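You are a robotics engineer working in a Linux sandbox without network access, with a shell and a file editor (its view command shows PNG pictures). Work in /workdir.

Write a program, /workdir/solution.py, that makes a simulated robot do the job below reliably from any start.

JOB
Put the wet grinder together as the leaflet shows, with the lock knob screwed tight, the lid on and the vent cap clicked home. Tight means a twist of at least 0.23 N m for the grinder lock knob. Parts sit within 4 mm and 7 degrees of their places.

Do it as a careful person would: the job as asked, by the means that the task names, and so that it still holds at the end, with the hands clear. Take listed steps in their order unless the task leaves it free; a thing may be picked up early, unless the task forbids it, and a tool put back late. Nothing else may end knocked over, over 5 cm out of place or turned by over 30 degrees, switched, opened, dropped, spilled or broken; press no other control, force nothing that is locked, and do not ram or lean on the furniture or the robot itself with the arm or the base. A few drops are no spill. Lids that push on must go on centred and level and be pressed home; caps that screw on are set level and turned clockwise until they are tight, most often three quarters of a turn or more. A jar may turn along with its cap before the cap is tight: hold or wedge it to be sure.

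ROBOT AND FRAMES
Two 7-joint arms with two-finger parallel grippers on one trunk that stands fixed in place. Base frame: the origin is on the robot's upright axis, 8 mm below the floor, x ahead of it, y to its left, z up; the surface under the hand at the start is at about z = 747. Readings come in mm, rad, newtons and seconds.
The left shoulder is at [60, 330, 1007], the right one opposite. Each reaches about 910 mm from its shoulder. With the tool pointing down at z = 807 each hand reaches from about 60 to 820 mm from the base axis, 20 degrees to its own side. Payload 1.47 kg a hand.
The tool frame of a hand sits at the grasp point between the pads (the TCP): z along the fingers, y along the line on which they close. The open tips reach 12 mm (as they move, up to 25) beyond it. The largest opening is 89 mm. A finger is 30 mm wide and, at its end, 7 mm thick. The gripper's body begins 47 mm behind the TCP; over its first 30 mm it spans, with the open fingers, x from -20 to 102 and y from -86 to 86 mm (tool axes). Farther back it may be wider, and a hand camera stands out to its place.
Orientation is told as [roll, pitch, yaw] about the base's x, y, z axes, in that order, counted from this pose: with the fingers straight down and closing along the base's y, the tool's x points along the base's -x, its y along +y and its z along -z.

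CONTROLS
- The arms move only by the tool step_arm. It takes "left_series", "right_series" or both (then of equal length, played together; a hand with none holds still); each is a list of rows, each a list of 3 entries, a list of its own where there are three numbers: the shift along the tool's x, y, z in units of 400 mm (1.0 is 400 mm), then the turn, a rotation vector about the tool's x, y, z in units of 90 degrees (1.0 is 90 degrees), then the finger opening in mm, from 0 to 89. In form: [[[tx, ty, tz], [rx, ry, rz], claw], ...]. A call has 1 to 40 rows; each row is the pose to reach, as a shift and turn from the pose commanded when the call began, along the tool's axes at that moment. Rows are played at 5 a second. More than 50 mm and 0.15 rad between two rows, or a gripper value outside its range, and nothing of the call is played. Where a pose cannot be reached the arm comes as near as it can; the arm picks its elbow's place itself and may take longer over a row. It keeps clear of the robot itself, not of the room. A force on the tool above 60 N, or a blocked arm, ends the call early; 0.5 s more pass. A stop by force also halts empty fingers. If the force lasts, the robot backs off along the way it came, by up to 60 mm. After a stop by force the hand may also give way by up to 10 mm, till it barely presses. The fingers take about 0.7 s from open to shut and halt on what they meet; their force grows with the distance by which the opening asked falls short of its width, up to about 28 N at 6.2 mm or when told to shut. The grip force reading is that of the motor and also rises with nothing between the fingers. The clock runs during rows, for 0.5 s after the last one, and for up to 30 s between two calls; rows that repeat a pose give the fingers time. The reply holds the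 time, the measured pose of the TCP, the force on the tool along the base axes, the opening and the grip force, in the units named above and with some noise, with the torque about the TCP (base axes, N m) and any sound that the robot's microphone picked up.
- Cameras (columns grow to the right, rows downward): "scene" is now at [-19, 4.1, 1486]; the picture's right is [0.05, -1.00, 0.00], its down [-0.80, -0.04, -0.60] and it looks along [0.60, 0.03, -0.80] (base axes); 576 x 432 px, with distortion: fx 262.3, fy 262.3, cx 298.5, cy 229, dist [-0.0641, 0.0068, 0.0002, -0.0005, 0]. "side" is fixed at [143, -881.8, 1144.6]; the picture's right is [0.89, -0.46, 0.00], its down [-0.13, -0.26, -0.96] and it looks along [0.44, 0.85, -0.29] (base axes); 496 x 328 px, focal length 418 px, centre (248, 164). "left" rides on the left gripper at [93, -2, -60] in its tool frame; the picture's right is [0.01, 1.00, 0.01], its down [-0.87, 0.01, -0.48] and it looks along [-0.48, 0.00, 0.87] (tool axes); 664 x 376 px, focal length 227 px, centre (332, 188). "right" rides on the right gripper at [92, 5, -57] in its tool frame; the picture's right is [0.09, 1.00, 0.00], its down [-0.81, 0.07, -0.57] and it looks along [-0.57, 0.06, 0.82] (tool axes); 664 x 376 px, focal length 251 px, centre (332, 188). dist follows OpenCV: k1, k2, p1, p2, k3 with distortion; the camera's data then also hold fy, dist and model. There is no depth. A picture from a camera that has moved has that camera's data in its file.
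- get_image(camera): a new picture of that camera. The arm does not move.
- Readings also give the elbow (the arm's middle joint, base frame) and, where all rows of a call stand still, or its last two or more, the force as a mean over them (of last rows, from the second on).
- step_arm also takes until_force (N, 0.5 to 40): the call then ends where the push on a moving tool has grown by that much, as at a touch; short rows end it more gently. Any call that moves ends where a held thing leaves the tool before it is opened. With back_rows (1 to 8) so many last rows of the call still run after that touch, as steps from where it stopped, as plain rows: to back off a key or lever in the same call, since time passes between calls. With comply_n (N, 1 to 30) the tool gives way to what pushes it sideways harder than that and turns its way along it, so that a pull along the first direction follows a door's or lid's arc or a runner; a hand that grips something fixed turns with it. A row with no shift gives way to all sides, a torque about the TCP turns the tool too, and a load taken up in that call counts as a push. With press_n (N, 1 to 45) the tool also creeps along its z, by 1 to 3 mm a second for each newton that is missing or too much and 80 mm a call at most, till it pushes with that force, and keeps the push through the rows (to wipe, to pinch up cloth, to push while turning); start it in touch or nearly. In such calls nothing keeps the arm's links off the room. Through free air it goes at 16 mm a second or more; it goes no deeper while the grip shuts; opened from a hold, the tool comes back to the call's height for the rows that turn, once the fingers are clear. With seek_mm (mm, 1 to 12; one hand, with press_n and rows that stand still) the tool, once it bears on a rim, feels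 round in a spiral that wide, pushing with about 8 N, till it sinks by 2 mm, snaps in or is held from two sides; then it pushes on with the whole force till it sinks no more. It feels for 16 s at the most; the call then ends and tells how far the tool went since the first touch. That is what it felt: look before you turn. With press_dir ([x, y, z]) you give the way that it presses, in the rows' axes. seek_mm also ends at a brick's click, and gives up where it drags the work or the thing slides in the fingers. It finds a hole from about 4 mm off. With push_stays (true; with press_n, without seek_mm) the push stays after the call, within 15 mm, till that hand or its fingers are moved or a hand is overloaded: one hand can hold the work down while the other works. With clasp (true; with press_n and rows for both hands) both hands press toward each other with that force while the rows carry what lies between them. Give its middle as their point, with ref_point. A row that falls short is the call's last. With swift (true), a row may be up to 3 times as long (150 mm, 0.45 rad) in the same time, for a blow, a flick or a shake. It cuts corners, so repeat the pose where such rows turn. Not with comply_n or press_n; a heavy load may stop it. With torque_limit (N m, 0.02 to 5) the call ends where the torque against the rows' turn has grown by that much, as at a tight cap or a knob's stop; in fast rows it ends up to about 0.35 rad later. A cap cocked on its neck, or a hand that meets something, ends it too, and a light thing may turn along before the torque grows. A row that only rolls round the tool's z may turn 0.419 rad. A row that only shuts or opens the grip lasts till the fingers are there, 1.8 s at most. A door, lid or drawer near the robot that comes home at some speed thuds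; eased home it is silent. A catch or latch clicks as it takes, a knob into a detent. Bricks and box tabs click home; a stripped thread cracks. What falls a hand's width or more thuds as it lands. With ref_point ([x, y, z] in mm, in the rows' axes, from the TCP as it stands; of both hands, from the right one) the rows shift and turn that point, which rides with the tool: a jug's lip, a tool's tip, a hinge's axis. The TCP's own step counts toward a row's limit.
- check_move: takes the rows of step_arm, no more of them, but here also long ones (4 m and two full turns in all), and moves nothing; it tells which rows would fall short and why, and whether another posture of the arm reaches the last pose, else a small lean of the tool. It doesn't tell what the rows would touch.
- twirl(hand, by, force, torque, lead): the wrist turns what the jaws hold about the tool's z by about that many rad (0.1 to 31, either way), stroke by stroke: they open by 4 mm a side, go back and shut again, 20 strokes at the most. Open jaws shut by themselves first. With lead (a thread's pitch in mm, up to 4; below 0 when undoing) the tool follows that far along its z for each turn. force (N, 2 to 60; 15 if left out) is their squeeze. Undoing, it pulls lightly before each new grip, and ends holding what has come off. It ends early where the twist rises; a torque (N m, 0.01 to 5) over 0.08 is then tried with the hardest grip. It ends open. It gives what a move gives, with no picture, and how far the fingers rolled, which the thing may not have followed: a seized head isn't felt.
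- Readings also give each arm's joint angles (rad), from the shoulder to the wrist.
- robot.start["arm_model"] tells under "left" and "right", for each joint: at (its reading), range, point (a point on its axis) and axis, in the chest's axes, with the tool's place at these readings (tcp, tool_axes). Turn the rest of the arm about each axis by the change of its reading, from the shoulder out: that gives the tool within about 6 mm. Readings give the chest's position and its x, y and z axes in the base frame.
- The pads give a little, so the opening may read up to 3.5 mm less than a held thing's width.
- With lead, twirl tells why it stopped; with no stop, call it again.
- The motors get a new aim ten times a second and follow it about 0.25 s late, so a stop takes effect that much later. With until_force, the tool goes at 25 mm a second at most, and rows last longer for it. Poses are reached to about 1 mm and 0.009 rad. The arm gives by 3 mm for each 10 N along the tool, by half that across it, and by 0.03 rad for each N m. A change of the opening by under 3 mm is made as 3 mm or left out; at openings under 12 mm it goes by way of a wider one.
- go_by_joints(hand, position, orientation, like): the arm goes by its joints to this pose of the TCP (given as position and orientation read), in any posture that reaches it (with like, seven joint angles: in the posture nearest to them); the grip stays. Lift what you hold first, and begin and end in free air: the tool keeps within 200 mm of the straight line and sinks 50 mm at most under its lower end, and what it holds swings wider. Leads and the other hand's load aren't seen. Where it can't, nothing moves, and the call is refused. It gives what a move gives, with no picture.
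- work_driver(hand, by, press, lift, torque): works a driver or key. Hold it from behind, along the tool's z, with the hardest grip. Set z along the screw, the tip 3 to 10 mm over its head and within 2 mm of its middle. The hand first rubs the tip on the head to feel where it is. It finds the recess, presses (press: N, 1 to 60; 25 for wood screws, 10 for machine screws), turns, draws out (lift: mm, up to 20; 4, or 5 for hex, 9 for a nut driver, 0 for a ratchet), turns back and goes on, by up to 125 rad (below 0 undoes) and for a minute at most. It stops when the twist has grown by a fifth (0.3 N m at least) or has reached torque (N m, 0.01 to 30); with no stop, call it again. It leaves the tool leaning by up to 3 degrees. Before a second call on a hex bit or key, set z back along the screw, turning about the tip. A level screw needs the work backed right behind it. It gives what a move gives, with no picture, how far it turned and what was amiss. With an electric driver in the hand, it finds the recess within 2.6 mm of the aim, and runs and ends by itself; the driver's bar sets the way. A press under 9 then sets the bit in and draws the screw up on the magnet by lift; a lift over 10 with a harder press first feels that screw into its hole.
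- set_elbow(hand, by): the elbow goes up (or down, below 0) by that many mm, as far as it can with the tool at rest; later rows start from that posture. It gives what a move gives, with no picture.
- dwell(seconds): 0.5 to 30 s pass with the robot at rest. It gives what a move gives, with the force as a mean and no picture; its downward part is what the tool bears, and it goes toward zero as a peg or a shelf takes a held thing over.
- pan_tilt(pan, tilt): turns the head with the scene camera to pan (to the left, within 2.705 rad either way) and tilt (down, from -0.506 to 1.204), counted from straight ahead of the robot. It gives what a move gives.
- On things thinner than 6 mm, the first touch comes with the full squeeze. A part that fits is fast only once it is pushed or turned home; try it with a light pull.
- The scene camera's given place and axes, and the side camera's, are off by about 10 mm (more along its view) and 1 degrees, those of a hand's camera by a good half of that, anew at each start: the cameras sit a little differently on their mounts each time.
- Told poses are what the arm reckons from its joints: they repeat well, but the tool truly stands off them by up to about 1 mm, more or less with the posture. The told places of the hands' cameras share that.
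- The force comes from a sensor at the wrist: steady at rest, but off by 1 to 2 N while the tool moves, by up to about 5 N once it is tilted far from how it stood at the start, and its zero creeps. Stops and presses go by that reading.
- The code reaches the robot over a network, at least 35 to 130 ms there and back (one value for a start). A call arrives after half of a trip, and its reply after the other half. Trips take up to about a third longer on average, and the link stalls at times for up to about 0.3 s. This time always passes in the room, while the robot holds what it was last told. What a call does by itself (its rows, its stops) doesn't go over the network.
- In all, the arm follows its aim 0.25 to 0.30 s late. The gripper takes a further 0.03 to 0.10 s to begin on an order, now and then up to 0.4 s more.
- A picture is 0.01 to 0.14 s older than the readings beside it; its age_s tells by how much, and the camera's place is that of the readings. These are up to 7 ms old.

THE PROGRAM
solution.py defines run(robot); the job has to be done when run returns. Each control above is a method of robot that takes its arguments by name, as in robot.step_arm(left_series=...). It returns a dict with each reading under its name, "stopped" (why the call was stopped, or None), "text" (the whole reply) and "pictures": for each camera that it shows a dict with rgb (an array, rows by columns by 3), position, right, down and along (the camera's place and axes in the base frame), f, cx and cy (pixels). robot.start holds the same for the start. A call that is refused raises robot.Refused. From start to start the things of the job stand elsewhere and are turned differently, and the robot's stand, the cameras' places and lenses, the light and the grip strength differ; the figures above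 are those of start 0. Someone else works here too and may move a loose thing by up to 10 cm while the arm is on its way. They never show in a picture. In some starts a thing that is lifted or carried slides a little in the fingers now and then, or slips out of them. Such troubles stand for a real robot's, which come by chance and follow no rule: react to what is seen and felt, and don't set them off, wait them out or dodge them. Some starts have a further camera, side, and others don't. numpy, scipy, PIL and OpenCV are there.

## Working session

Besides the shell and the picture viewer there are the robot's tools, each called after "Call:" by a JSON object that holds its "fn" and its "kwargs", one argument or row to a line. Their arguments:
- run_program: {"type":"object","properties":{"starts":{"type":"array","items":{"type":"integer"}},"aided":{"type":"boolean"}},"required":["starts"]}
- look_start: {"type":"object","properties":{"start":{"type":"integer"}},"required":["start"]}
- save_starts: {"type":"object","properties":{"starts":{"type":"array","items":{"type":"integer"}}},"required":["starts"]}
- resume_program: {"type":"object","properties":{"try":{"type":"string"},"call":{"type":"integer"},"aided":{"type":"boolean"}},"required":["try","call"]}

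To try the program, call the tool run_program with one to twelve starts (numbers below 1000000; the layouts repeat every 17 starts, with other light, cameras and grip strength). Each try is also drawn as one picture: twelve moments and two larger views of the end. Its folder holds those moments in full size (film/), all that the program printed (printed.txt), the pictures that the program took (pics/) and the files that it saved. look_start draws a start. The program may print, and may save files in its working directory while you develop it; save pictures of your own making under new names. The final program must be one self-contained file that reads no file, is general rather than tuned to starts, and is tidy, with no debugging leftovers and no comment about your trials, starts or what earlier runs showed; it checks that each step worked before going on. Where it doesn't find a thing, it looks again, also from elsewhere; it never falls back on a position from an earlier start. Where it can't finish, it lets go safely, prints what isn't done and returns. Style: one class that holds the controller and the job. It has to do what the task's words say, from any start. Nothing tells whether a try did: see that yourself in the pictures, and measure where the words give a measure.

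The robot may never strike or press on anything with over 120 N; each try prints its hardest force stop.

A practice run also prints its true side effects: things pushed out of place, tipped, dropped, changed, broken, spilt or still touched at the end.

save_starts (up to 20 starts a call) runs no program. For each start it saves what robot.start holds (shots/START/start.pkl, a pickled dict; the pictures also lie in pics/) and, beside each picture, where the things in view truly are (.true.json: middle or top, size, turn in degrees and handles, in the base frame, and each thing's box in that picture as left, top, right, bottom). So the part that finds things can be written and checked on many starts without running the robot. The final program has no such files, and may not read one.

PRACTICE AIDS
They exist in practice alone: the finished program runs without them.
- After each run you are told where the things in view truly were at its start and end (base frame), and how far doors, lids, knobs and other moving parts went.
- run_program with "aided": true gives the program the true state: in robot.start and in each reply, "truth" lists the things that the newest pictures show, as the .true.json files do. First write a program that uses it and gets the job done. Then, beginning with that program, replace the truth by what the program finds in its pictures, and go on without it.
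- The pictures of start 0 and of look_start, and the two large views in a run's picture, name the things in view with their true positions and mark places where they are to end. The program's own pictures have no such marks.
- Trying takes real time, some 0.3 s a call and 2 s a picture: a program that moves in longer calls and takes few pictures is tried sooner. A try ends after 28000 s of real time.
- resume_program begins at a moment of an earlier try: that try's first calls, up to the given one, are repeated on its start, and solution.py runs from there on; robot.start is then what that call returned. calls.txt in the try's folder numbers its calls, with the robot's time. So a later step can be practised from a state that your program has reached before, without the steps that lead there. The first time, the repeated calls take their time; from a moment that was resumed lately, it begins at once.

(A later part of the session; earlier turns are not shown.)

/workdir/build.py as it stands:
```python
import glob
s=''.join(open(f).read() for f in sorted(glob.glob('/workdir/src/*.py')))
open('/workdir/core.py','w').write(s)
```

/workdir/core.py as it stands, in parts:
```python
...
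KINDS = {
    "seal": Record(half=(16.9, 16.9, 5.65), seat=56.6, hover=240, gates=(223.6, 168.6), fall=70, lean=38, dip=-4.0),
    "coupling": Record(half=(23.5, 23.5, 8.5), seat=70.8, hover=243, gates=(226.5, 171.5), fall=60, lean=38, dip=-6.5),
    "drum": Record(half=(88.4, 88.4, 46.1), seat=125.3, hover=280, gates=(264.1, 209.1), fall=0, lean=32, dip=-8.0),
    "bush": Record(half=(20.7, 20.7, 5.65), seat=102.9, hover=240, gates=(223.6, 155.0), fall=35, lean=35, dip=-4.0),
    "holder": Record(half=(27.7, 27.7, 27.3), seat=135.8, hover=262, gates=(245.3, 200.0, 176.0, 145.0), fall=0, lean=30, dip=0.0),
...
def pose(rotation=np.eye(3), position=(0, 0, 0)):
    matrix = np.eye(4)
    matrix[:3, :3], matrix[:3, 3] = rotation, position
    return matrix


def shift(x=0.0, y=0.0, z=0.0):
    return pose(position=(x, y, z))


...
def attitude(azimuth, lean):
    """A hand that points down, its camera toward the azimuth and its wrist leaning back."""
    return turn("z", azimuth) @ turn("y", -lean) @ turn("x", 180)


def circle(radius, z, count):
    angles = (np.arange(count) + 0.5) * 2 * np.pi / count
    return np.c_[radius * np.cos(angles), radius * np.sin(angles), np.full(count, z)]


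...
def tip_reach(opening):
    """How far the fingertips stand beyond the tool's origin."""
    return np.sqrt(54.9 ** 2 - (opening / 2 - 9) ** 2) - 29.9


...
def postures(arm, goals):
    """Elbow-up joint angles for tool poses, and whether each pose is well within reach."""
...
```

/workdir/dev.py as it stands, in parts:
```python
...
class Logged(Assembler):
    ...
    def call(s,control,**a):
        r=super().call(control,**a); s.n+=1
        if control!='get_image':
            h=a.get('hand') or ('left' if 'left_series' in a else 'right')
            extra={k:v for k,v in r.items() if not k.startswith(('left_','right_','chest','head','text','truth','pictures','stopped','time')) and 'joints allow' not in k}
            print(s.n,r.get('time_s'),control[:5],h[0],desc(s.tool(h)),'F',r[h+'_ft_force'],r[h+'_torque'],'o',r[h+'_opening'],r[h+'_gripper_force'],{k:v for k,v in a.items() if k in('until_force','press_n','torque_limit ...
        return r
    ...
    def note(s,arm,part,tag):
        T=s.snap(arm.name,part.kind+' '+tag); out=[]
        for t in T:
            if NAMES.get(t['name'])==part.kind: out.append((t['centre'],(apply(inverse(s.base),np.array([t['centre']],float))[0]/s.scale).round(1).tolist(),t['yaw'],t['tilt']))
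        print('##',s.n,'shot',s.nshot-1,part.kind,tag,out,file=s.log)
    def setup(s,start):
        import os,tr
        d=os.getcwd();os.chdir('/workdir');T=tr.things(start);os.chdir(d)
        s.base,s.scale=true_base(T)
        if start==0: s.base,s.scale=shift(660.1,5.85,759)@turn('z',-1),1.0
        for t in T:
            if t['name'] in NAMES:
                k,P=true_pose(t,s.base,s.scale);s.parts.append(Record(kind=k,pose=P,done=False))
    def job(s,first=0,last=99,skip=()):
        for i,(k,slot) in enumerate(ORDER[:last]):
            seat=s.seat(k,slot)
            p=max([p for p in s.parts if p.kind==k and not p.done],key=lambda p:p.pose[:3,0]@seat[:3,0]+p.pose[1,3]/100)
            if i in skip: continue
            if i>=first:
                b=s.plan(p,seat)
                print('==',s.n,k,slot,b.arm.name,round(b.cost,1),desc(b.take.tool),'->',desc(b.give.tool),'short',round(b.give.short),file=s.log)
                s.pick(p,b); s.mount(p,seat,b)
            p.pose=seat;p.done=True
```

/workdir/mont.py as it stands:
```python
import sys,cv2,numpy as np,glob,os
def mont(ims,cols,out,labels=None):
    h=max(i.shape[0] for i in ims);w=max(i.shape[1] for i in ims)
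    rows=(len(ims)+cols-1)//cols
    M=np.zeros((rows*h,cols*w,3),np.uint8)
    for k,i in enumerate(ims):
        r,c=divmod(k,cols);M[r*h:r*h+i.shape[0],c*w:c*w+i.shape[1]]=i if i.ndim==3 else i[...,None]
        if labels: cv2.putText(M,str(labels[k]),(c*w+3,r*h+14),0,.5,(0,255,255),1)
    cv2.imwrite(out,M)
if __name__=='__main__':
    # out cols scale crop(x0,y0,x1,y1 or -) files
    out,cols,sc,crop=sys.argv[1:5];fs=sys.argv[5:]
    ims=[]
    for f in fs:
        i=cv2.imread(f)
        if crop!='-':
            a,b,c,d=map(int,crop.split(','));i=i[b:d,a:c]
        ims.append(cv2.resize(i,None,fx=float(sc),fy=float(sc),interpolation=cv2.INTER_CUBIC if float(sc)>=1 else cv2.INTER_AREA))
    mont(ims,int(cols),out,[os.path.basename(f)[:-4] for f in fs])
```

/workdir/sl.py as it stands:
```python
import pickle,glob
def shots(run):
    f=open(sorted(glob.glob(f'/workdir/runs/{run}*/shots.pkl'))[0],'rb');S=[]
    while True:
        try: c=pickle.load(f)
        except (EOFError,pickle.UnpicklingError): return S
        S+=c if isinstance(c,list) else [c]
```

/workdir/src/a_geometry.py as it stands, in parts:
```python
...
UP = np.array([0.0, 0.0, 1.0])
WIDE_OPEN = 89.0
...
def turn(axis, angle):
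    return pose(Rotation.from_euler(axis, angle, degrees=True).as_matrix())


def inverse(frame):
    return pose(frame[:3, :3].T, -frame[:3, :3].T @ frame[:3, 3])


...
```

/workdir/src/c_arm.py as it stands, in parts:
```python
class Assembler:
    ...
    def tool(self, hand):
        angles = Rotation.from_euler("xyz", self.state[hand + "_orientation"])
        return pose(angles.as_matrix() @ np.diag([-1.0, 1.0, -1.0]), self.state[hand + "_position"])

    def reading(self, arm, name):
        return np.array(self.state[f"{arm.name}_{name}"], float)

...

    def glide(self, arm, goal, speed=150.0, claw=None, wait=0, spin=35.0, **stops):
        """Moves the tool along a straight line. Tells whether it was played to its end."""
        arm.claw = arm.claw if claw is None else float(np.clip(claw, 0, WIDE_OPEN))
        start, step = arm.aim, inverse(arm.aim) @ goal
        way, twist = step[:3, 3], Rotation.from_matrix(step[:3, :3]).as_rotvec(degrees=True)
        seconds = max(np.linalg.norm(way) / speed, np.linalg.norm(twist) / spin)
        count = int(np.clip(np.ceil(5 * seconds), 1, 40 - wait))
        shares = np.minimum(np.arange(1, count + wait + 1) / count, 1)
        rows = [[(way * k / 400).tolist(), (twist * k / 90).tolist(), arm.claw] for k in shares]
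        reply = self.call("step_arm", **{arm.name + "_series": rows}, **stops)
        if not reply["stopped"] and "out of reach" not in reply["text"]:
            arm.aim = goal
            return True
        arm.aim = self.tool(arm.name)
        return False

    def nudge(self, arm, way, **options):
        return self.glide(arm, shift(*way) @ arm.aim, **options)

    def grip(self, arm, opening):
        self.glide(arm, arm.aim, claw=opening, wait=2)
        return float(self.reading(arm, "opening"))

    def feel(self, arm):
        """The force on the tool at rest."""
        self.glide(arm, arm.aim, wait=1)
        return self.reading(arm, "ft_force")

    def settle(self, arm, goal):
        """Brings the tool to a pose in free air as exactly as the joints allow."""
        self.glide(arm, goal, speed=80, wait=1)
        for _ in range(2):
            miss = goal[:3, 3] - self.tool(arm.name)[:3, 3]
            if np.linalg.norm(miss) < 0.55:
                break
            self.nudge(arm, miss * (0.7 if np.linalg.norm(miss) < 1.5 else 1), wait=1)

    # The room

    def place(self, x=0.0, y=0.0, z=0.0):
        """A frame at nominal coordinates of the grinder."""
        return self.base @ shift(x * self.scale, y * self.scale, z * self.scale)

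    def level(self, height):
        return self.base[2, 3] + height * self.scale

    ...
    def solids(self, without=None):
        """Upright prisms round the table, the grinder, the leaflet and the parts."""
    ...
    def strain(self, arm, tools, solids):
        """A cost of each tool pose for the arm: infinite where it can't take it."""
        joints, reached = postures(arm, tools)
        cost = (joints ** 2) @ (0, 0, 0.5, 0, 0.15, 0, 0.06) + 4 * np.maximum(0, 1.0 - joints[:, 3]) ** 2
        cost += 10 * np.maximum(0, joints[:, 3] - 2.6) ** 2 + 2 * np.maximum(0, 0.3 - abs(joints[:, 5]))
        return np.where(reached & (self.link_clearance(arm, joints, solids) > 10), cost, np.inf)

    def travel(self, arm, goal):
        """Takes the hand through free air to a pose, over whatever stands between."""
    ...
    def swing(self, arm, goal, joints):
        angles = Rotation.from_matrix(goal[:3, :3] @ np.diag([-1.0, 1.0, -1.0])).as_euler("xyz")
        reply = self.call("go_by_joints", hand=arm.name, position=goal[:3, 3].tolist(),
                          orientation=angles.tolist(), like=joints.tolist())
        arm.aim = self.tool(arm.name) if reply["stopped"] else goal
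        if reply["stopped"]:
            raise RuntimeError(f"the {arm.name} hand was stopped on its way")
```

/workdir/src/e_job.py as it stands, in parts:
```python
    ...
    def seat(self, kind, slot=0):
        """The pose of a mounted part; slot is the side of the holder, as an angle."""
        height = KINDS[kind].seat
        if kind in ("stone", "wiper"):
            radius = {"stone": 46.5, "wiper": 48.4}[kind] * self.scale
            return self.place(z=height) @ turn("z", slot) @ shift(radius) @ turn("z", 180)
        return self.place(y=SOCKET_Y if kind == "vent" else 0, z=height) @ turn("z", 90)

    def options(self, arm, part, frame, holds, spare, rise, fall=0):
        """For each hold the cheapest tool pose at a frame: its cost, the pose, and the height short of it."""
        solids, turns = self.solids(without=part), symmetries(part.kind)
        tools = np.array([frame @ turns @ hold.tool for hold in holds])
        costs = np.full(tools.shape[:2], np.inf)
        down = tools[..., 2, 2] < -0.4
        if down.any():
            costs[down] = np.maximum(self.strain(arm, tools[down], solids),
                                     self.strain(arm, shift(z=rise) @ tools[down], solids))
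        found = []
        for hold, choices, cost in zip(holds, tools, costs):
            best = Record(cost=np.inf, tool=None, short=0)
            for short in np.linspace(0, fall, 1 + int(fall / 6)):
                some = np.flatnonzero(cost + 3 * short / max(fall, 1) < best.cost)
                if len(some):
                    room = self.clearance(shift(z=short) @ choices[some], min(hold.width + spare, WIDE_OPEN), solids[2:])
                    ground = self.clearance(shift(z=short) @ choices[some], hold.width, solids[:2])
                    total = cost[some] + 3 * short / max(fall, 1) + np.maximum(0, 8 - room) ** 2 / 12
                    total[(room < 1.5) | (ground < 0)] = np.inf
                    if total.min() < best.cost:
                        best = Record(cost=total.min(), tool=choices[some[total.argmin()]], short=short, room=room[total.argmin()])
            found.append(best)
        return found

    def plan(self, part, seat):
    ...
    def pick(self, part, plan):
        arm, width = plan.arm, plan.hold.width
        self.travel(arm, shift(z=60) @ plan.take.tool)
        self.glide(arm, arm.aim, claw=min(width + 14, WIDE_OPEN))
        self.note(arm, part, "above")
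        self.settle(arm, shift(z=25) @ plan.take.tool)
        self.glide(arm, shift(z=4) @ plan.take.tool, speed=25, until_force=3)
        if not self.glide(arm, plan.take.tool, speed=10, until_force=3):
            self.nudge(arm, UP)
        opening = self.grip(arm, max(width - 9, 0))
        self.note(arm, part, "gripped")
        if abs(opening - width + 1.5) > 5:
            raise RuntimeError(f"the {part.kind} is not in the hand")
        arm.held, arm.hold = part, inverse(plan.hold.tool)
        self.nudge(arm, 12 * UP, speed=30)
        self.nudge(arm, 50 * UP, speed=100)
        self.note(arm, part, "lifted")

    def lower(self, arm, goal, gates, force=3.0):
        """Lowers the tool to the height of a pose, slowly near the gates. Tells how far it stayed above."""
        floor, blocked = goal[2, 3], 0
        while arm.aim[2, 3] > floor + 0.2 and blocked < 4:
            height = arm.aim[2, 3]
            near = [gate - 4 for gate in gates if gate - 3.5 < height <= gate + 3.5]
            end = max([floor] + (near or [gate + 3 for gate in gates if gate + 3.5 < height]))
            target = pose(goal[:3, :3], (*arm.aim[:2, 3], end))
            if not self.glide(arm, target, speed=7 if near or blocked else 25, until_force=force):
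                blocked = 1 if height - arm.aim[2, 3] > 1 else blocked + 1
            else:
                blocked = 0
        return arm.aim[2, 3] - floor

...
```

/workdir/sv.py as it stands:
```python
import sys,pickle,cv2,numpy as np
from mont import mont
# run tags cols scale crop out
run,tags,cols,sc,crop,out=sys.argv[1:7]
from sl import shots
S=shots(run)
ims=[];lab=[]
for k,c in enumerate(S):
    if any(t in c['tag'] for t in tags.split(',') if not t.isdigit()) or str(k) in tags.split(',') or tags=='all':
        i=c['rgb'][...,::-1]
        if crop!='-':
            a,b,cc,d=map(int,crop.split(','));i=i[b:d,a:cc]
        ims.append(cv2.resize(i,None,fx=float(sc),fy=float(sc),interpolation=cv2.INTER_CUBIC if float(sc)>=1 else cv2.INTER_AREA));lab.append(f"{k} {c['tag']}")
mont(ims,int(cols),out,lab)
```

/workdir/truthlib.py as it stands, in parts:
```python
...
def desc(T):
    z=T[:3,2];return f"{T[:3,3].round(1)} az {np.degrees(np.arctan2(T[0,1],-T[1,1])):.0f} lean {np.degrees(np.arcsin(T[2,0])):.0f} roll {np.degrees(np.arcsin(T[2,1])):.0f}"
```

```bash
cd /workdir; python3 - <<'E'
s=open('src/e_job.py').read()
i=s.index('    def lower(')
s=s[:i]+'''    def press(self, arm, floor, limit):
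        """Pushes down to a height with a limited force, giving way sideways. Tells how far it sank."""
        rotation = arm.aim[:3, :3]
        top = height = self.tool(arm.name)[2, 3]
        force, step, stalls = np.zeros(3), 2.0, 0
        for _ in range(60):
            aside = np.clip(force[:2] / 6, -1.5, 1.5)
            self.nudge(arm, (*aside, -step), speed=25, until_force=14)
            force = self.reading(arm, "ft_force") - arm.bias
            sunk, height = height - self.tool(arm.name)[2, 3], self.tool(arm.name)[2, 3]
            stalls = stalls + 1 if force[2] > 0.9 * limit and sunk < 0.4 else 0
            if height < floor + 0.3 or stalls == 3 or (force[2] < 1.2 and top - height > 2):
                break
            step = min(1.5 * sunk + 2 + force[2] / 12, sunk + (limit - force[2]) / 2, height - floor + 1, 12)
        self.glide(arm, pose(rotation, self.tool(arm.name)[:3, 3]), speed=40)
        return top - height

    def search(self, arm, floor):
        """Taps round the spot where the held part is stuck until it sinks. Tells whether it did."""
        stuck = arm.aim
        for offset in np.vstack([circle(1.0, 0, 6), circle(2.0, 0, 10)]):
            self.glide(arm, shift(*offset[:2], 1.5) @ stuck, speed=10, until_force=6)
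            self.glide(arm, shift(z=max(floor, stuck[2, 3] - 3) - arm.aim[2, 3]) @ arm.aim, speed=6, until_force=3)
            if self.tool(arm.name)[2, 3] < stuck[2, 3] - 1.3:
                return True
        self.glide(arm, shift(z=1) @ stuck, speed=10, until_force=6)
        return False

    def lower(self, arm, goal, gates, limit):
        """Lowers the tool to the height of a pose, slowly near the gates. Tells how far it stayed above."""
        floor = goal[2, 3]
        for _ in range(40):
            height = arm.aim[2, 3]
            if height < floor + 0.5:
                break
            near = [gate - 4 for gate in gates if gate - 3.5 < height <= gate + 3.5]
            end = max([floor] + (near or [gate + 3 for gate in gates if gate + 3.5 < height]))
            if self.glide(arm, pose(goal[:3, :3], (*arm.aim[:2, 3], end)), speed=7 if near else 25, until_force=3):
                continue
            arm.aim = pose(goal[:3, :3], arm.aim[:3, 3])
            if self.press(arm, floor, limit) < 1 and (arm.aim[2, 3] < gates[-1] + 2.5 or not self.search(arm, floor)):
                break
        return self.tool(arm.name)[2, 3] - floor

    def mount(self, part, seat, plan):
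        arm, spec, s = plan.arm, KINDS[part.kind], self.scale
        final = plan.give.tool
        hover = shift(z=(spec.hover - spec.seat) * s) @ final
        self.travel(arm, hover)
        arm.bias = self.feel(arm)
        self.note(arm, part, "hover")
        gates = [final[2, 3] + (gate - spec.seat) * s for gate in (*spec.gates, spec.seat)]
        short = plan.give.short or -8
        left = self.lower(arm, shift(z=short) @ final, gates, 18 if part.kind == "seal" else 7)
        self.note(arm, part, f"lowered {left + short:.1f}")
        self.grip(arm, plan.hold.width + 7)
        arm.held, part.pose = None, seat
        self.glide(arm, shift(z=20) @ arm.aim, speed=25, until_force=6)
        self.glide(arm, hover, speed=80)
        self.note(arm, part, "released")

    def push_home(self, part, seat, opening, top, lean, limit):
        """Presses a part onto its seat with the fingertips, which touch it at the height top of its frame."""
        spec = KINDS[part.kind]
        holds = [Record(tool=shift(z=top * self.scale) @ attitude(0, angle) @ shift(15, 0, -tip_reach(opening)),
                        width=opening, cost=((angle - lean) / 15) ** 2) for angle in range(10, 70, 5)]
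        rise = (spec.hover - spec.seat) * self.scale
        choices = [(hold.cost + give.cost, arm, give.tool) for arm in self.arms.values()
                   for hold, give in zip(holds, self.options(arm, part, seat, holds, 0, rise))]
        _, arm, final = min(choices, key=lambda choice: choice[0])
        self.travel(arm, shift(z=rise) @ final)
        self.grip(arm, opening)
        arm.bias = self.feel(arm)
        self.note(arm, part, "push hover")
        left = self.lower(arm, shift(z=-8) @ final, [final[2, 3]], limit)
        self.note(arm, part, f"pushed {left - 8:.1f}")
        self.glide(arm, shift(z=rise) @ final, speed=60)
        self.note(arm, part, "released")
'''
s=s.replace("self.settle(arm, shift(z=25) @ plan.take.tool)","self.glide(arm, shift(z=25) @ plan.take.tool, speed=80)")
s=s.replace("tools[..., 2, 2] < -0.4","tools[..., 2, 2] < -0.35")
open('src/e_job.py','w').write(s)
s=open('src/c_arm.py').read()
i=s.index('    def settle(');j=s.index('    # The room')
s=s[:i]+s[j:]
open('src/c_arm.py','w').write(s)
s=open('dev.py').read()
s=s.replace("s.pick(p,b); s.mount(p,seat,b)","s.pick(p,b); s.mount(p,seat,b)\n                if k=='seal': s.push_home(p,seat,20,5.65,58,25)")
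open('dev.py','w').write(s)
E
python3 build.py
cat > solution.py <<'E'
import sys; sys.path.insert(0,'/workdir')
from dev import *
def run(robot):
    A=Logged(robot);A.setup(0)
    for arm in A.arms.values(): A.swing(arm,arm.rest,postures(arm,arm.rest)[0][0])
    A.job(0,12,skip=(7,))
E
cat > lg.sh <<'E'
#!/bin/bash
# run from-regex to-regex
f=$(ls /workdir/runs/$1*/log.txt | head -1)
sed -n "/$2/,/$3/p" $f | sed -E "s/stopped in row ([0-9]+) \([a-z ]*\): the force on the tool changed[a-z ;]*/STOP\1/; s/\{'until_force': ([0-9.]*)\}/u\1/; s/step_ //; s/ lean / /; s/ roll / /; s/, /,/g; s/  +/ /g" | cut -c1-${4:-170}
E
chmod +x lg.sh
```

```text
(no output)
```

Call:
{"fn": "run_program", "kwargs": {
  "starts": [0],
  "aided": true
}}

```text
start 0: the program ran to its end; ended at 563 s after 456 calls; force stops 0; side effects: none; picture: runs/012_start0/film.png
truly, at the start (base frame, mm): blue shaft seal middle [533.0, 343.0, 764.0], turned 130.0 degrees; black drive coupling middle [377.0, 147.0, 764.0], turned -71.0 degrees; steel grinder drum middle [698.0, 341.0, 805.0], turned 119.0 degrees; red thrust bush middle [440.0, 281.0, 764.0], turned 101.0 degrees; white stone holder middle [529.0, 211.0, 786.0], turned 165.0 degrees; roller stone middle [503.0, 106.0, 790.0], turned -1.0 degrees; blue batter wiper middle [508.0, -55.0, 790.0], turned -178.0 degrees; roller stone middle [501.0, 16.0, 790.0], turned 179.0 degrees; blue batter wiper middle [505.0, -122.0, 791.0], turned 179.0 degrees; yellow keeper disc middle [422.0, -343.0, 764.0], turned -62.0 degrees; pressure spring middle [470.0, -336.0, 769.0], turned -67.0 degrees; brass spring collar middle [535.0, -434.0, 753.0], turned -107.0 degrees; clear grinder lid middle [663.0,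 -310.0, 780.0], turned 108.0 degrees; grinder lock knob middle [368.0, -166.0, 761.0], turned -19.0 degrees; white vent cap middle [437.0, -273.0, 766.0], turned 66.0 degrees; wet grinder base middle [659.0, -41.0, 868.0], turned -91.0 degrees
truly, at the end (base frame, mm): blue shaft seal middle [660.0, 6.0, 816.0], turned 164.0 degrees; black drive coupling middle [661.0, 6.0, 830.0], turned 118.0 degrees; steel grinder drum middle [659.0, 6.0, 884.0], turned 29.0 degrees; red thrust bush middle [659.0, 5.0, 863.0], turned 164.0 degrees; white stone holder middle [660.0, 6.0, 896.0], turned 90.0 degrees; roller stone middle [662.0, -41.0, 888.0], turned 1.0 degrees; blue batter wiper middle [612.0, 6.0, 892.0], turned -180.0 degrees; roller stone middle [661.0, 52.0, 888.0], turned 179.0 degrees; blue batter wiper middle [505.0, -122.0, 791.0], turned 179.0 degrees; yellow keeper disc middle [661.0, 6.0, 928.0], turned -31.0 degrees; pressure spring middle [661.0, 5.0, 943.0], turned -46.0 degrees; brass spring collar middle [660.0, 7.0, 959.0], turned -1.0 degrees; clear grinder lid middle [663.0, -310.0, 780.0], turned 108.0 degrees; grinder lock knob middle [368.0, -166.0, 761.0], turned -19.0 degrees; white vent cap middle [437.0, -273.0, 766.0], turned 66.0 degrees; wet grinder base middle [659.0, -41.0, 868.0], turned -91.0 degrees
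```

```bash
cd /workdir; grep -E '^==|hover|lowered|released|pushed' runs/012*/log.txt | cut -c1-220 | sed 's/\.0,/,/g'
```

```text
== 2 seal 0 right 2.5 [528.5 339.2 788.5] az 40 lean 38 roll 0 -> [658.5   0.1 840.1] az 74 lean 38 roll 0 short 45
## 19 shot 3 seal hover [([660, 8, 998.0], [-0.1, 2.1, 239.0], 164, 0)]
## 35 shot 4 seal lowered 43.9 [([660, 6, 860.0], [-0.1, 0.1, 101.0], 164, 0)]
## 39 shot 5 seal released [([660, 6, 860.0], [-0.1, 0.1, 101.0], 164, 0)]
## 44 shot 6 seal push hover [([660, 6, 860.0], [-0.1, 0.1, 101.0], 164, 0)]
## 73 shot 7 seal pushed 0.6 [([660, 6, 816.0], [-0.1, 0.1, 57.0], 164, 0)]
## 75 shot 8 seal released [([660, 6, 816.0], [-0.1, 0.1, 57.0], 164, 0)]
== 75 coupling 0 right 2.6 [374.8 145.9 785.8] az 170 lean 15 roll 4 -> [653.5   6.  850.7] az -1 lean 38 roll 0 short 36
## 91 shot 12 coupling hover [([659, 7, 1001.0], [-1.1, 1.1, 242.0], 120, 0)]
## 105 shot 13 coupling lowered 36.8 [([659, 7, 866.0], [-1.1, 1.1, 107.0], 120, 1)]
## 109 shot 14 coupling released [([660, 6, 830.0], [-0.1, 0.1, 71.0], 118, 0)]
== 109 drum 0 left 0.8 [691.4 334.6 826.1] az 44 lean 35 roll 0 -> [653.7  12.4 905.4] az -46 lean 35 roll 0 short 0
## 125 shot 18 drum hover [([660, 5, 1036.0], [-0.1, -0.9, 277.0], 29, 3)]
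## 169 shot 19 drum lowered 4.4 [([661, 5, 884.0], [0.9, -0.8, 125.0], 29, 0)]
## 173 shot 20 drum released [([659, 6, 884.0], [-1.1, 0.1, 125.0], 29, 0)]
== 173 bush 0 right 2.6 [433.7 281.4 787.8] az -4 lean 40 roll 0 -> [656.9   0.5 885.7] az 59 lean 40 roll 0 short 21
## 190 shot 24 bush hover [([661, 8, 999.0], [0.9, 2.2, 240.0], 163, 0)]
## 212 shot 25 bush lowered 20.6 [([659, 6, 883.0], [-1.1, 0.1, 124.0], 164, 0)]
## 216 shot 26 bush released [([659, 5, 863.0], [-1.1, -0.9, 104.0], 164, 0)]
== 216 holder 0 left 1.1 [520.9 213.2 812.3] az -15 lean 40 roll 0 -> [660.2  14.3 921.1] az -91 lean 40 roll 0 short 0
## 232 shot 30 holder hover [([660, 5, 1020.0], [-0.1, -0.9, 261.0], 89, 0)]
## 252 shot 31 holder lowered 1.2 [([659, 6, 896.0], [-1.1, 0.1, 137.0], 89, 0)]
## 256 shot 32 holder released [([660, 6, 896.0], [-0.1, 0.1, 137.0], 89, 0)]
== 256 stone 90 left 1.0 [497.4  11.1 800.8] az -91 lean 0 roll -18 -> [660.8  47.3 898.9] az -91 lean 0 roll 0 short 0
## 272 shot 36 stone hover [([503, 106, 789.0], [-158.8, 97.4, 30.0], -1, 90), ([661, 51, 976.0], [0.1, 45.2, 217.0], 179, 90)]
## 283 shot 37 stone lowered 0.3 [([503, 106, 789.0], [-158.8, 97.4, 30.0], -1, 90), ([661, 52, 888.0], [0.1, 46.2, 129.0], 179, 90)]
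## 287 shot 38 stone released [([503, 106, 789.0], [-158.8, 97.4, 30.0], -1, 90), ([661, 52, 888.0], [0.1, 46.2, 129.0], 179, 90)]
== 287 stone -90 right 1.0 [500.7 111.  801.2] az 89 lean 0 roll 12 -> [659.4 -35.6 898.9] az 89 lean 0 roll 0 short 0
## 305 shot 42 stone hover [([659, -41, 976.0], [-0.3, -46.9, 217.0], -2, 90), ([661, 52, 888.0], [0.1, 46.2, 129.0], 179, 90)]
## 320 shot 43 stone lowered 2.0 [([659, -41, 888.0], [-0.3, -46.9, 129.0], -1, 90), ([661, 52, 888.0], [0.1, 46.2, 129.0], 179, 90)]
## 324 shot 44 stone released [([662, -41, 888.0], [2.7, -46.8, 129.0], 0, 90), ([661, 52, 888.0], [0.1, 46.2, 129.0], 179, 90)]
== 324 wiper 180 left 1.4 [504.2 -55.1 824.1] az -178 lean 5 roll 0 -> [607.9   6.8 924.1] az 179 lean 5 roll 0 short 0
## 341 shot 48 wiper hover [([612, 7, 979.0], [-48.1, 0.3, 220.0], 179, 0), ([505, -122, 791.0], [-152.8, -130.5, 32.0], 179, 1)]
## 353 shot 49 wiper lowered 1.5 [([611, 6, 892.0], [-49.1, -0.7, 133.0], 179, 0), ([505, -122, 791.0], [-152.8, -130.5, 32.0], 179, 1)]
## 357 shot 50 wiper released [([612, 6, 892.0], [-48.1, -0.7, 133.0], 179, 2), ([505, -122, 791.0], [-152.8, -130.5, 32.0], 179, 1)]
== 357 keeper 0 left 2.5 [ 422.1 -343.1  786.5] az -32 lean 25 roll 0 -> [660.2   5.8 949.7] az -1 lean 25 roll 0 short 0
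## 373 shot 54 keeper hover [([661, 6, 999.0], [0.9, 0.2, 240.0], -31, 0)]
## 386 shot 55 keeper lowered 0.9 [([660, 6, 928.0], [-0.1, 0.1, 169.0], -31, 0)]
## 390 shot 56 keeper released [([660, 6, 928.0], [-0.1, 0.1, 169.0], -31, 0)]
== 390 spring 0 left 2.0 [ 466.5 -331.5  791.1] az -52 lean 28 roll 0 -> [655.2   8.8 964.8] az -31 lean 28 roll 0 short 0
## 407 shot 60 spring hover [([661, 5, 1004.0], [0.9, -0.8, 245.0], -46, 0)]
## 419 shot 61 spring lowered 0.9 [([661, 5, 943.0], [0.9, -0.8, 184.0], -46, 0)]
## 423 shot 62 spring released [([661, 5, 943.0], [0.9, -0.8, 184.0], -46, 0)]
== 423 collar 0 right 0.5 [ 534.8 -432.9  778.2] az -77 lean 25 roll 0 -> [659.1   5.3 983.4] az 29 lean 25 roll 0 short 0
## 439 shot 66 collar hover [([660, 7, 998.0], [-0.1, 1.1, 239.0], -1, 0)]
## 452 shot 67 collar lowered 1.9 [([660, 7, 959.0], [-0.1, 1.1, 200.0], -1, 0)]
## 456 shot 68 collar released [([660, 7, 959.0], [-0.1, 1.1, 200.0], -1, 0)]
```

```bash
cd /workdir; python3 sv.py 012 7,36,43,48,49,54,60,67 2 1 - v/a.png; ./lg.sh 012 'drum hover' 'drum lowered' 120 | awk 'NR<30 || NR>40'; ./lg.sh 012 'holder hover' 'holder lowered' 120
```

```text
## 125 shot 18 drum hover [([660.0,5.0,1036.0],[-0.1,-0.9,277.0],29.0,3)]
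126 165.2 l [ 653.7 11.8 1047.3] az -46 35 0 F [0.1,-0.1,-13.1] [0.1,0.11,-0.01] o 22.4 26.2 u3 
127 166.8 l [ 653.9 12.2 1040.4] az -46 35 0 F [0.2,0.0,-13.0] [0.11,0.11,-0.02] o 22.4 27.2 u3 
128 169.4 l [653.6 12.2 992.8] az -46 35 0 F [0.0,0.0,-13.0] [0.1,0.11,-0.01] o 22.4 27.4 u3 
129 171.0 l [653.6 12.1 986. ] az -46 35 0 F [0.0,0.1,-13.2] [0.08,0.07,0.0] o 22.4 26.9 u3 
130 174.8 l [652.9 12.8 909.1] az -46 35 0 F [0.1,-0.1,-12.7] [0.15,0.1,0.02] o 22.4 27.3 u3 
131 176.2 l [653.4 12.8 908.8] az -46 35 0 F [-0.7,0.6,-9.0] [0.15,0.14,0.0] o 22.4 26.9 u3 STOP4
132 177.0 l [653.8 13. 908.8] az -46 35 0 F [-1.6,1.2,-6.6] [0.16,0.21,-0.02] o 22.4 27.2 u14 
133 177.8 l [653.8 13.1 908.8] az -46 35 0 F [-1.9,1.3,-6.6] [0.17,0.12,-0.01] o 22.4 26.7 u14 
134 178.6 l [653.6 13. 908.8] az -46 35 0 F [0.9,0.3,-6.1] [0.14,0.11,-0.01] o 22.9 26.9 u14 
135 179.4 l [653.7 13. 908.8] az -46 35 0 F [0.6,0.3,-7.6] [0.1,0.07,0.03] o 22.4 27.3 
136 180.3 l [654.2 13.4 908.7] az -46 35 0 F [-0.5,-0.7,-11.3] [0.12,0.11,0.0] o 22.4 27.2 u6 
137 181.5 l [654.2 13.5 908.7] az -46 35 0 F [-1.9,0.8,-8.7] [0.11,0.13,0.0] o 22.4 27.2 u3 STOP3
138 182.3 l [653.9 14. 908.8] az -46 35 0 F [0.3,0.2,-11.8] [0.08,0.18,-0.02] o 22.4 27.6 u6 
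139 183.4 l [654. 13.7 908.8] az -46 35 0 F [-1.0,-0.1,-9.1] [0.08,0.15,0.0] o 22.9 26.9 u3 STOP3
140 185.0 l [653. 13.9 909. ] az -46 35 0 F [-0.5,0.4,-9.2] [0.15,0.14,-0.01] o 22.9 27.2 u6 
141 186.3 l [653.3 13.6 909. ] az -46 35 0 F [-0.1,0.2,-8.5] [0.1,0.09,-0.01] o 22.9 27.2 u3 STOP4
142 187.1 l [652.7 12.6 909. ] az -46 35 0 F [0.9,0.7,-10.8] [0.07,0.06,-0.01] o 22.4 26.6 u6 
143 188.4 l [652.6 12.6 909. ] az -46 35 -0 F [1.1,1.2,-9.5] [0.1,0.16,-0.01] o 22.9 26.9 u3 STOP3
144 189.2 l [653.1 12.4 909. ] az -46 35 0 F [1.0,2.1,-11.7] [0.19,0.17,-0.02] o 22.4 27.1 u6 
145 190.4 l [653.1 12.5 909. ] az -46 35 0 F [-0.9,2.5,-9.2] [0.12,0.07,0.01] o 22.4 27.0 u3 STOP3
146 191.2 l [653.3 12.5 909. ] az -46 35 0 F [-2.1,3.0,-10.7] [0.12,0.09,0.01] o 22.4 27.1 u6 
147 192.5 l [653.2 12.5 909. ] az -46 35 0 F [-0.5,1.4,-9.0] [0.14,0.15,-0.01] o 22.4 26.9 u3 STOP3
148 193.7 l [653.4 12.5 909.1] az -46 35 0 F [-1.4,1.0,-8.3] [0.11,0.19,-0.01] o 22.4 26.9 u6 STOP2
149 194.7 l [653.6 12.5 909.1] az -46 35 -0 F [-0.9,0.6,-9.1] [0.15,0.1,0.04] o 22.4 27.0 u3 STOP2
150 195.7 l [654. 13. 909.1] az -46 35 0 F [-2.6,0.3,-10.7] [0.1,0.09,-0.01] o 22.4 27.2 u6 
151 197.1 l [654. 13.4 909.1] az -46 35 0 F [-0.5,-1.3,-9.7] [0.06,0.11,0.0] o 22.4 27.0 u3 STOP4
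152 198.1 l [654.1 14. 909.2] az -47 35 -0 F [-1.9,-2.4,-10.1] [0.08,0.12,0.01] o 22.9 27.1 u6 
153 199.4 l [653.9 14.3 909.3] az -46 35 -0 F [-0.4,-1.9,-9.2] [0.03,0.09,-0.04] o 22.9 27.5 u3 STOP3
165 213.6 l [652.6 12.6 909.5] az -46 35 0 F [0.7,1.5,-9.0] [0.08,0.1,0.03] o 22.4 27.1 u3 STOP4
166 214.6 l [653.7 12.8 909.8] az -46 35 0 F [-3.6,4.1,-8.7] [0.16,0.16,0.03] o 22.4 27.2 u6 
167 215.7 l [653.7 12.8 909.8] az -46 35 0 F [-2.1,2.5,-8.9] [0.1,0.14,0.02] o 22.4 27.0 u3 STOP3
168 216.5 l [653.7 12.8 909.8] az -46 35 0 F [-3.8,3.7,-8.2] [0.2,0.07,0.01] o 22.4 26.7 u6 
## 169 shot 19 drum lowered 4.4 [([661.0,5.0,884.0],[0.9,-0.8,125.0],29.0,0)]
## 232 shot 30 holder hover [([660.0,5.0,1020.0],[-0.1,-0.9,261.0],89.0,0)]
233 300.9 l [ 659.6 14.6 1033.9] az -91 40 0 F [0.0,-0.1,-0.4] [0.03,0.01,0.0] o 55.2 25.0 u3 
234 302.5 l [ 660.5 14.6 1026.7] az -91 40 0 F [0.1,-0.2,-0.3] [0.06,0.02,-0.01] o 55.2 25.3 u3 
235 304.6 l [660.2 14.2 988.1] az -91 40 0 F [0.3,-0.3,-0.4] [0.05,0.04,-0.03] o 55.2 25.0 u3 
236 306.4 l [660.1 14.2 981.2] az -91 40 0 F [0.4,-0.4,-0.7] [0.04,0.06,-0.04] o 55.2 25.0 u3 
237 307.8 l [660.6 14.3 963.5] az -91 40 0 F [0.1,0.1,-0.7] [-0.02,0.01,0.0] o 55.2 25.1 u3 
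238 309.4 l [660.1 14.3 957.4] az -91 40 0 F [0.4,-0.3,-0.8] [0.02,0.05,-0.04] o 55.2 25.1 u3 
239 311.0 l [660.3 14.3 933. ] az -91 40 0 F [0.1,-0.3,-0.7] [0.03,0.02,-0.02] o 55.2 25.1 u3 
240 313.3 l [660.7 15. 927.1] az -91 40 0 F [0.1,0.7,0.2] [0.02,0.04,-0.03] o 55.2 25.3 u3 STOP6
241 314.1 l [659.8 15.2 924.6] az -91 40 0 F [-0.2,2.4,-0.8] [-0.05,-0.03,0.03] o 55.2 24.9 u14 
242 314.9 l [659.7 15.2 924.4] az -91 40 0 F [1.2,2.0,-0.8] [0.02,-0.01,0.01] o 55.2 25.1 
243 315.7 l [659.7 15.2 924.4] az -91 40 0 F [1.4,2.0,-0.9] [0.02,0.01,-0.01] o 55.2 25.5 u3 
244 317.6 l [659.8 15. 922.3] az -91 40 0 F [0.6,0.9,-0.1] [0.02,-0.01,-0.01] o 55.2 25.2 u3 STOP6
245 318.4 l [659.7 15. 922.3] az -91 40 -0 F [1.5,2.0,2.7] [0.01,0.01,-0.02] o 55.2 25.2 u14 
246 319.2 l [659.9 15. 922.3] az -91 40 -0 F [-1.8,3.3,5.8] [0.08,0.07,-0.04] o 55.2 25.1 u14 
247 320.0 l [659.8 15. 922.3] az -91 40 -0 F [1.0,1.3,4.7] [0.02,0.02,0.0] o 55.2 25.7 u14 
248 320.8 l [659.7 15. 922.3] az -91 40 -0 F [0.8,1.7,6.1] [0.03,0.07,-0.01] o 55.2 25.8 u14 
249 321.6 l [659.8 15. 922.3] az -91 40 -0 F [-0.5,1.3,6.4] [0.03,0.06,0.01] o 55.2 25.2 u14 
250 322.3 l [659.8 15. 922.3] az -91 40 -0 F [-0.5,1.1,6.6] [0.14,0.07,0.01] o 55.2 25.5 u14 
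251 323.1 l [659.7 15. 922.3] az -91 40 -0 F [2.3,1.8,0.2] [-0.02,-0.05,0.0] o 55.2 25.1 
## 252 shot 31 holder lowered 1.2 [([659.0,6.0,896.0],[-1.1,0.1,137.0],89.0,0)]
```

View /workdir/v/a.png

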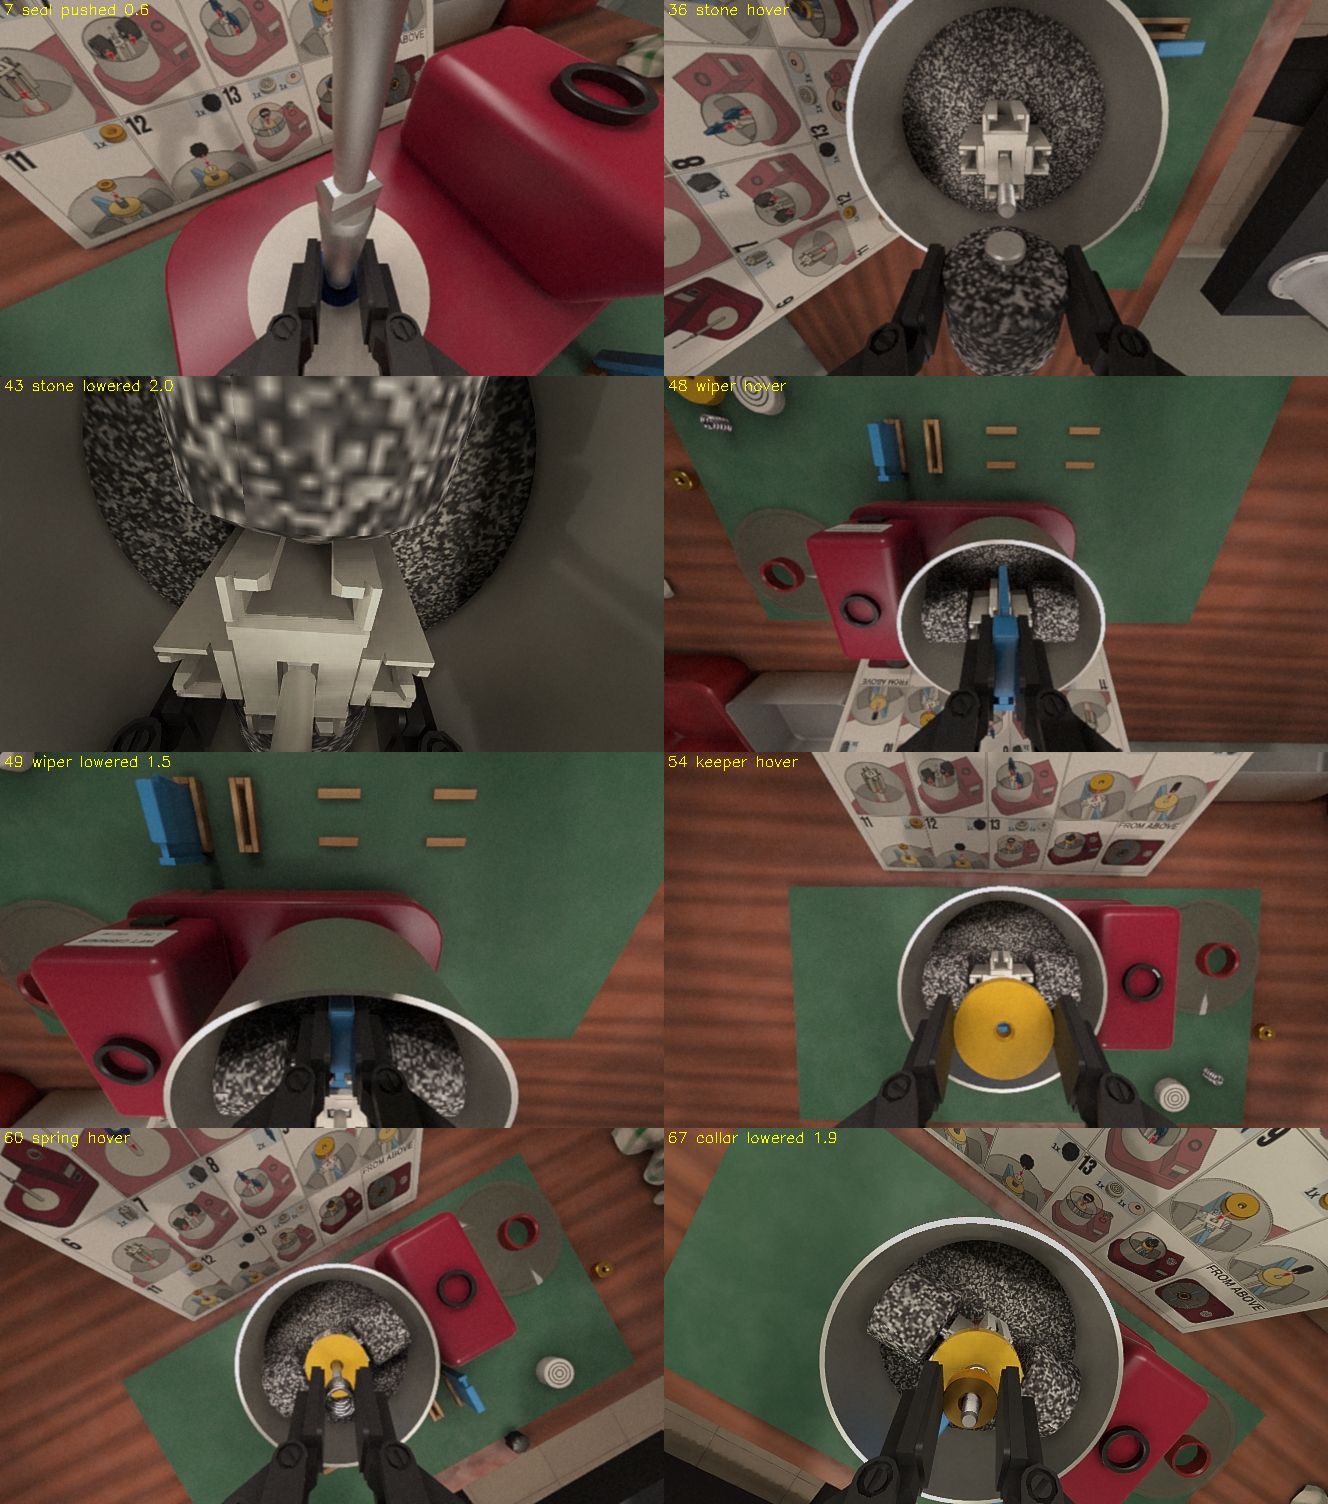

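```bash
cd /workdir; ./lg.sh 012 'shot 42' 'shot 44' 120 | tail -14; python3 - <<'E'
import re
s=open('src/a_geometry.py').read()
for a,b in (('56.6','56.8'),('70.8','71.0'),('102.9','104.0'),('135.8','136.9'),('128.5','129.2'),('131.0','132.6'),('168.2','169.2'),('183.7','184.7'),('199.2','200.3'),('216.6','217.7')): s=s.replace('seat='+a,'seat='+b)
open('src/a_geometry.py','w').write(s)
s=open('src/c_arm.py').read()
i=s.index('    def glide(');j=s.index('    def nudge')
s=s[:i]+'''    def follow(self, arm, poses, **stops):
        """Plays tool poses as rows. Tells whether they were played to the end."""
        steps = inverse(arm.aim) @ np.array(poses)
        twists = Rotation.from_matrix(steps[:, :3, :3]).as_rotvec(degrees=True)
        rows = [[(way / 400).tolist(), (twist / 90).tolist(), arm.claw] for way, twist in zip(steps[:, :3, 3], twists)]
        reply = self.call("step_arm", **{arm.name + "_series": rows}, **stops)
        played = not reply["stopped"] and "out of reach" not in reply["text"]
        arm.aim = poses[-1] if played else self.tool(arm.name)
        return played

    def glide(self, arm, goal, speed=150.0, claw=None, wait=0, **stops):
        """Moves the tool along a straight line. Tells whether it got to its end."""
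        arm.claw = arm.claw if claw is None else float(np.clip(claw, 0, WIDE_OPEN))
        step = inverse(arm.aim) @ goal
        way, twist = step[:3, 3], Rotation.from_matrix(step[:3, :3]).as_rotvec()
        count = int(np.clip(np.ceil(max(5 * np.linalg.norm(way) / speed, np.linalg.norm(twist) / 0.12)), 1, 40 - wait))
        shares = np.minimum(np.arange(1, count + wait + 1) / count, 1)
        poses = [arm.aim @ pose(Rotation.from_rotvec(twist * k).as_matrix(), way * k) for k in shares]
        return self.follow(arm, poses, **stops)

    def orbit(self, arm, axis, angle, sink=0.0, step=8.0, **stops):
        """Turns the tool about an upright axis while it sinks."""
        shares = np.linspace(0, 1, int(np.ceil(abs(angle) / step)) + 1)[1:]
        poses = [shift(*axis[:2], -sink * k) @ turn("z", angle * k) @ shift(*-axis[:2]) @ arm.aim for k in shares]
        return self.follow(arm, poses, **stops)

'''+s[j:]
open('src/c_arm.py','w').write(s)
E
python3 build.py
cat > solution.py <<'E'
import sys; sys.path.insert(0,'/workdir')
from dev import *
def run(robot):
    A=Logged(robot);A.setup(0)
    A.arms['right'].claw=33
    A.job(99,12,skip=(7,))
    p=[p for p in A.parts if p.kind=='knob'][0];seat=A.seat('knob');b=A.plan(p,seat);arm=b.arm
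    print(arm.name,desc(b.take.tool),desc(b.give.tool))
    A.pick(p,b)
    ax=seat[:3,3];rot=lambda a:shift(*ax[:2])@turn('z',a)@shift(*-ax[:2])
    print(A.strain(arm,[rot(a)@shift(z=12)@b.give.tool for a in range(-90,91,15)],A.solids(p)))
    T=rot(45)@b.give.tool
    A.travel(arm,shift(z=30)@T);arm.bias=A.feel(arm);A.note(arm,p,'hover')
    A.glide(arm,shift(z=16)@T,speed=25,until_force=3)
    A.glide(arm,shift(z=0)@T,speed=6,until_force=3);A.note(arm,p,'touch')
    A.nudge(arm,-3*UP)
    for k in range(8):
        for j in range(2):
            ok=A.orbit(arm,ax,-45,.2,torque_limit=.2)
            if not ok: break
        A.note(arm,p,'turned')
        if not ok: break
        A.glide(arm,pose(arm.aim[:3,:3],A.tool(arm.name)[:3,3]))
        A.grip(arm,42);A.orbit(arm,ax,90);A.note(arm,p,'back');A.grip(arm,24)
E
```

```text
311 405.9 r [659.4 -35.7 900.9] az 89 0 0 F [1.0,0.1,2.6] [-0.01,-0.1,0.01] o 61.6 22.1 u14 
312 406.6 r [659.5 -35.7 900.9] az 89 0 0 F [-1.2,-0.6,4.5] [-0.03,-0.01,0.0] o 61.6 22.3 u14 
313 407.4 r [659.5 -35.7 900.9] az 89 0 0 F [-1.2,-0.6,4.3] [-0.03,0.0,0.0] o 61.6 22.7 u14 
314 408.2 r [659.3 -35.7 900.9] az 89 0 0 F [1.0,0.4,2.8] [-0.06,-0.09,0.01] o 61.6 22.9 u14 
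315 409.0 r [659.3 -35.8 900.9] az 89 0 0 F [0.9,0.1,2.6] [-0.01,-0.11,0.01] o 61.6 22.7 u14 
316 409.8 r [659.4 -35.8 900.9] az 89 0 0 F [-1.0,-0.8,4.3] [0.0,0.02,0.0] o 61.6 22.6 u14 
317 410.6 r [659.4 -35.7 900.9] az 89 0 0 F [-1.3,-0.8,4.4] [0.0,-0.01,0.0] o 61.6 22.5 u14 
318 411.4 r [659.4 -35.7 900.9] az 89 0 0 F [-0.6,-0.8,3.3] [0.04,0.0,0.0] o 61.6 21.9 u14 
319 412.2 r [659.3 -35.8 900.9] az 89 0 0 F [0.0,0.2,-1.2] [0.02,-0.09,0.01] o 61.6 22.6 
## 320 shot 43 stone lowered 2.0 [([659.0,-41.0,888.0],[-0.3,-46.9,129.0],-1.0,90),([661.0,52.0,888.0],[0.1,46.2,129.0],
321 413.6 r [659.3 -35.8 900.9] az 89 0 0 F [-0.1,-0.1,-0.1] [0.03,-0.02,0.0] o 69.3 0.0 
322 415.0 r [658.9 -35.2 920.6] az 89 0 0 F [-0.5,-0.1,-0.5] [0.04,-0.07,0.0] o 69.3 0.0 u6 
323 416.8 r [659.4 -35.6 988.1] az 89 0 0 F [-0.4,0.0,-0.2] [0.01,-0.05,0.0] o 69.3 0.1 
## 324 shot 44 stone released [([662.0,-41.0,888.0],[2.7,-46.8,129.0],0.0,90),([661.0,52.0,888.0],[0.1,46.2,129.0],179.0
```

Call:
{"fn": "resume_program", "kwargs": {
  "try": "012_start0",
  "call": 456,
  "aided": true
}}

```text
start 0: the program ran to its end; ended at 677 s after 85 calls; force stops 0; side effects: wg knob is still touched; picture: runs/013_start0/film.png
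truly, at the start (base frame, mm): blue shaft seal middle [533.0, 343.0, 764.0], turned 130.0 degrees; black drive coupling middle [377.0, 147.0, 764.0], turned -71.0 degrees; steel grinder drum middle [698.0, 341.0, 805.0], turned 119.0 degrees; red thrust bush middle [440.0, 281.0, 764.0], turned 101.0 degrees; white stone holder middle [529.0, 211.0, 786.0], turned 165.0 degrees; roller stone middle [503.0, 106.0, 790.0], turned -1.0 degrees; blue batter wiper middle [508.0, -55.0, 790.0], turned -178.0 degrees; roller stone middle [501.0, 16.0, 790.0], turned 179.0 degrees; blue batter wiper middle [505.0, -122.0, 791.0], turned 179.0 degrees; yellow keeper disc middle [422.0, -343.0, 764.0], turned -62.0 degrees; pressure spring middle [470.0, -336.0, 769.0], turned -67.0 degrees; brass spring collar middle [535.0, -434.0, 753.0], turned -107.0 degrees; clear grinder lid middle [663.0, -310.0, 780.0], turned 108.0 degrees; grinder lock knob middle [368.0, -166.0, 761.0], turned -19.0 degrees; white vent cap middle [437.0, -273.0, 766.0], turned 66.0 degrees; wet grinder base middle [659.0, -41.0, 868.0], turned -91.0 degrees
truly, at the end (base frame, mm): blue shaft seal middle [660.0, 6.0, 816.0], turned 164.0 degrees; black drive coupling middle [661.0, 6.0, 830.0], turned 118.0 degrees; steel grinder drum middle [659.0, 5.0, 884.0], turned 29.0 degrees; red thrust bush middle [659.0, 5.0, 863.0], turned 164.0 degrees; white stone holder middle [660.0, 6.0, 896.0], turned 90.0 degrees; roller stone middle [662.0, -41.0, 888.0], turned 1.0 degrees; blue batter wiper middle [612.0, 6.0, 892.0], turned -180.0 degrees; roller stone middle [661.0, 51.0, 888.0], turned 179.0 degrees; blue batter wiper middle [505.0, -123.0, 791.0], turned 179.0 degrees; yellow keeper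 disc middle [661.0, 5.0, 928.0], turned -31.0 degrees; pressure spring middle [661.0, 5.0, 943.0], turned -46.0 degrees; brass spring collar middle [660.0, 7.0, 959.0], turned -1.0 degrees; clear grinder lid middle [663.0, -310.0, 780.0], turned 108.0 degrees; grinder lock knob middle [660.0, 6.0, 980.0], turned 178.0 degrees; white vent cap middle [437.0, -273.0, 766.0], turned 66.0 degrees; wet grinder base middle [659.0, -41.0, 868.0], turned -91.0 degrees
left [ 370.9 -166.4  782.4] az 176 lean 18 roll 1 [654.5   9.2 997.3] az -31 lean 28 roll 0
[ inf 0.23 0.14 0.11 0.06 0.02 0.   0.01 0.05 0.09 0.13 0.17  inf]
```

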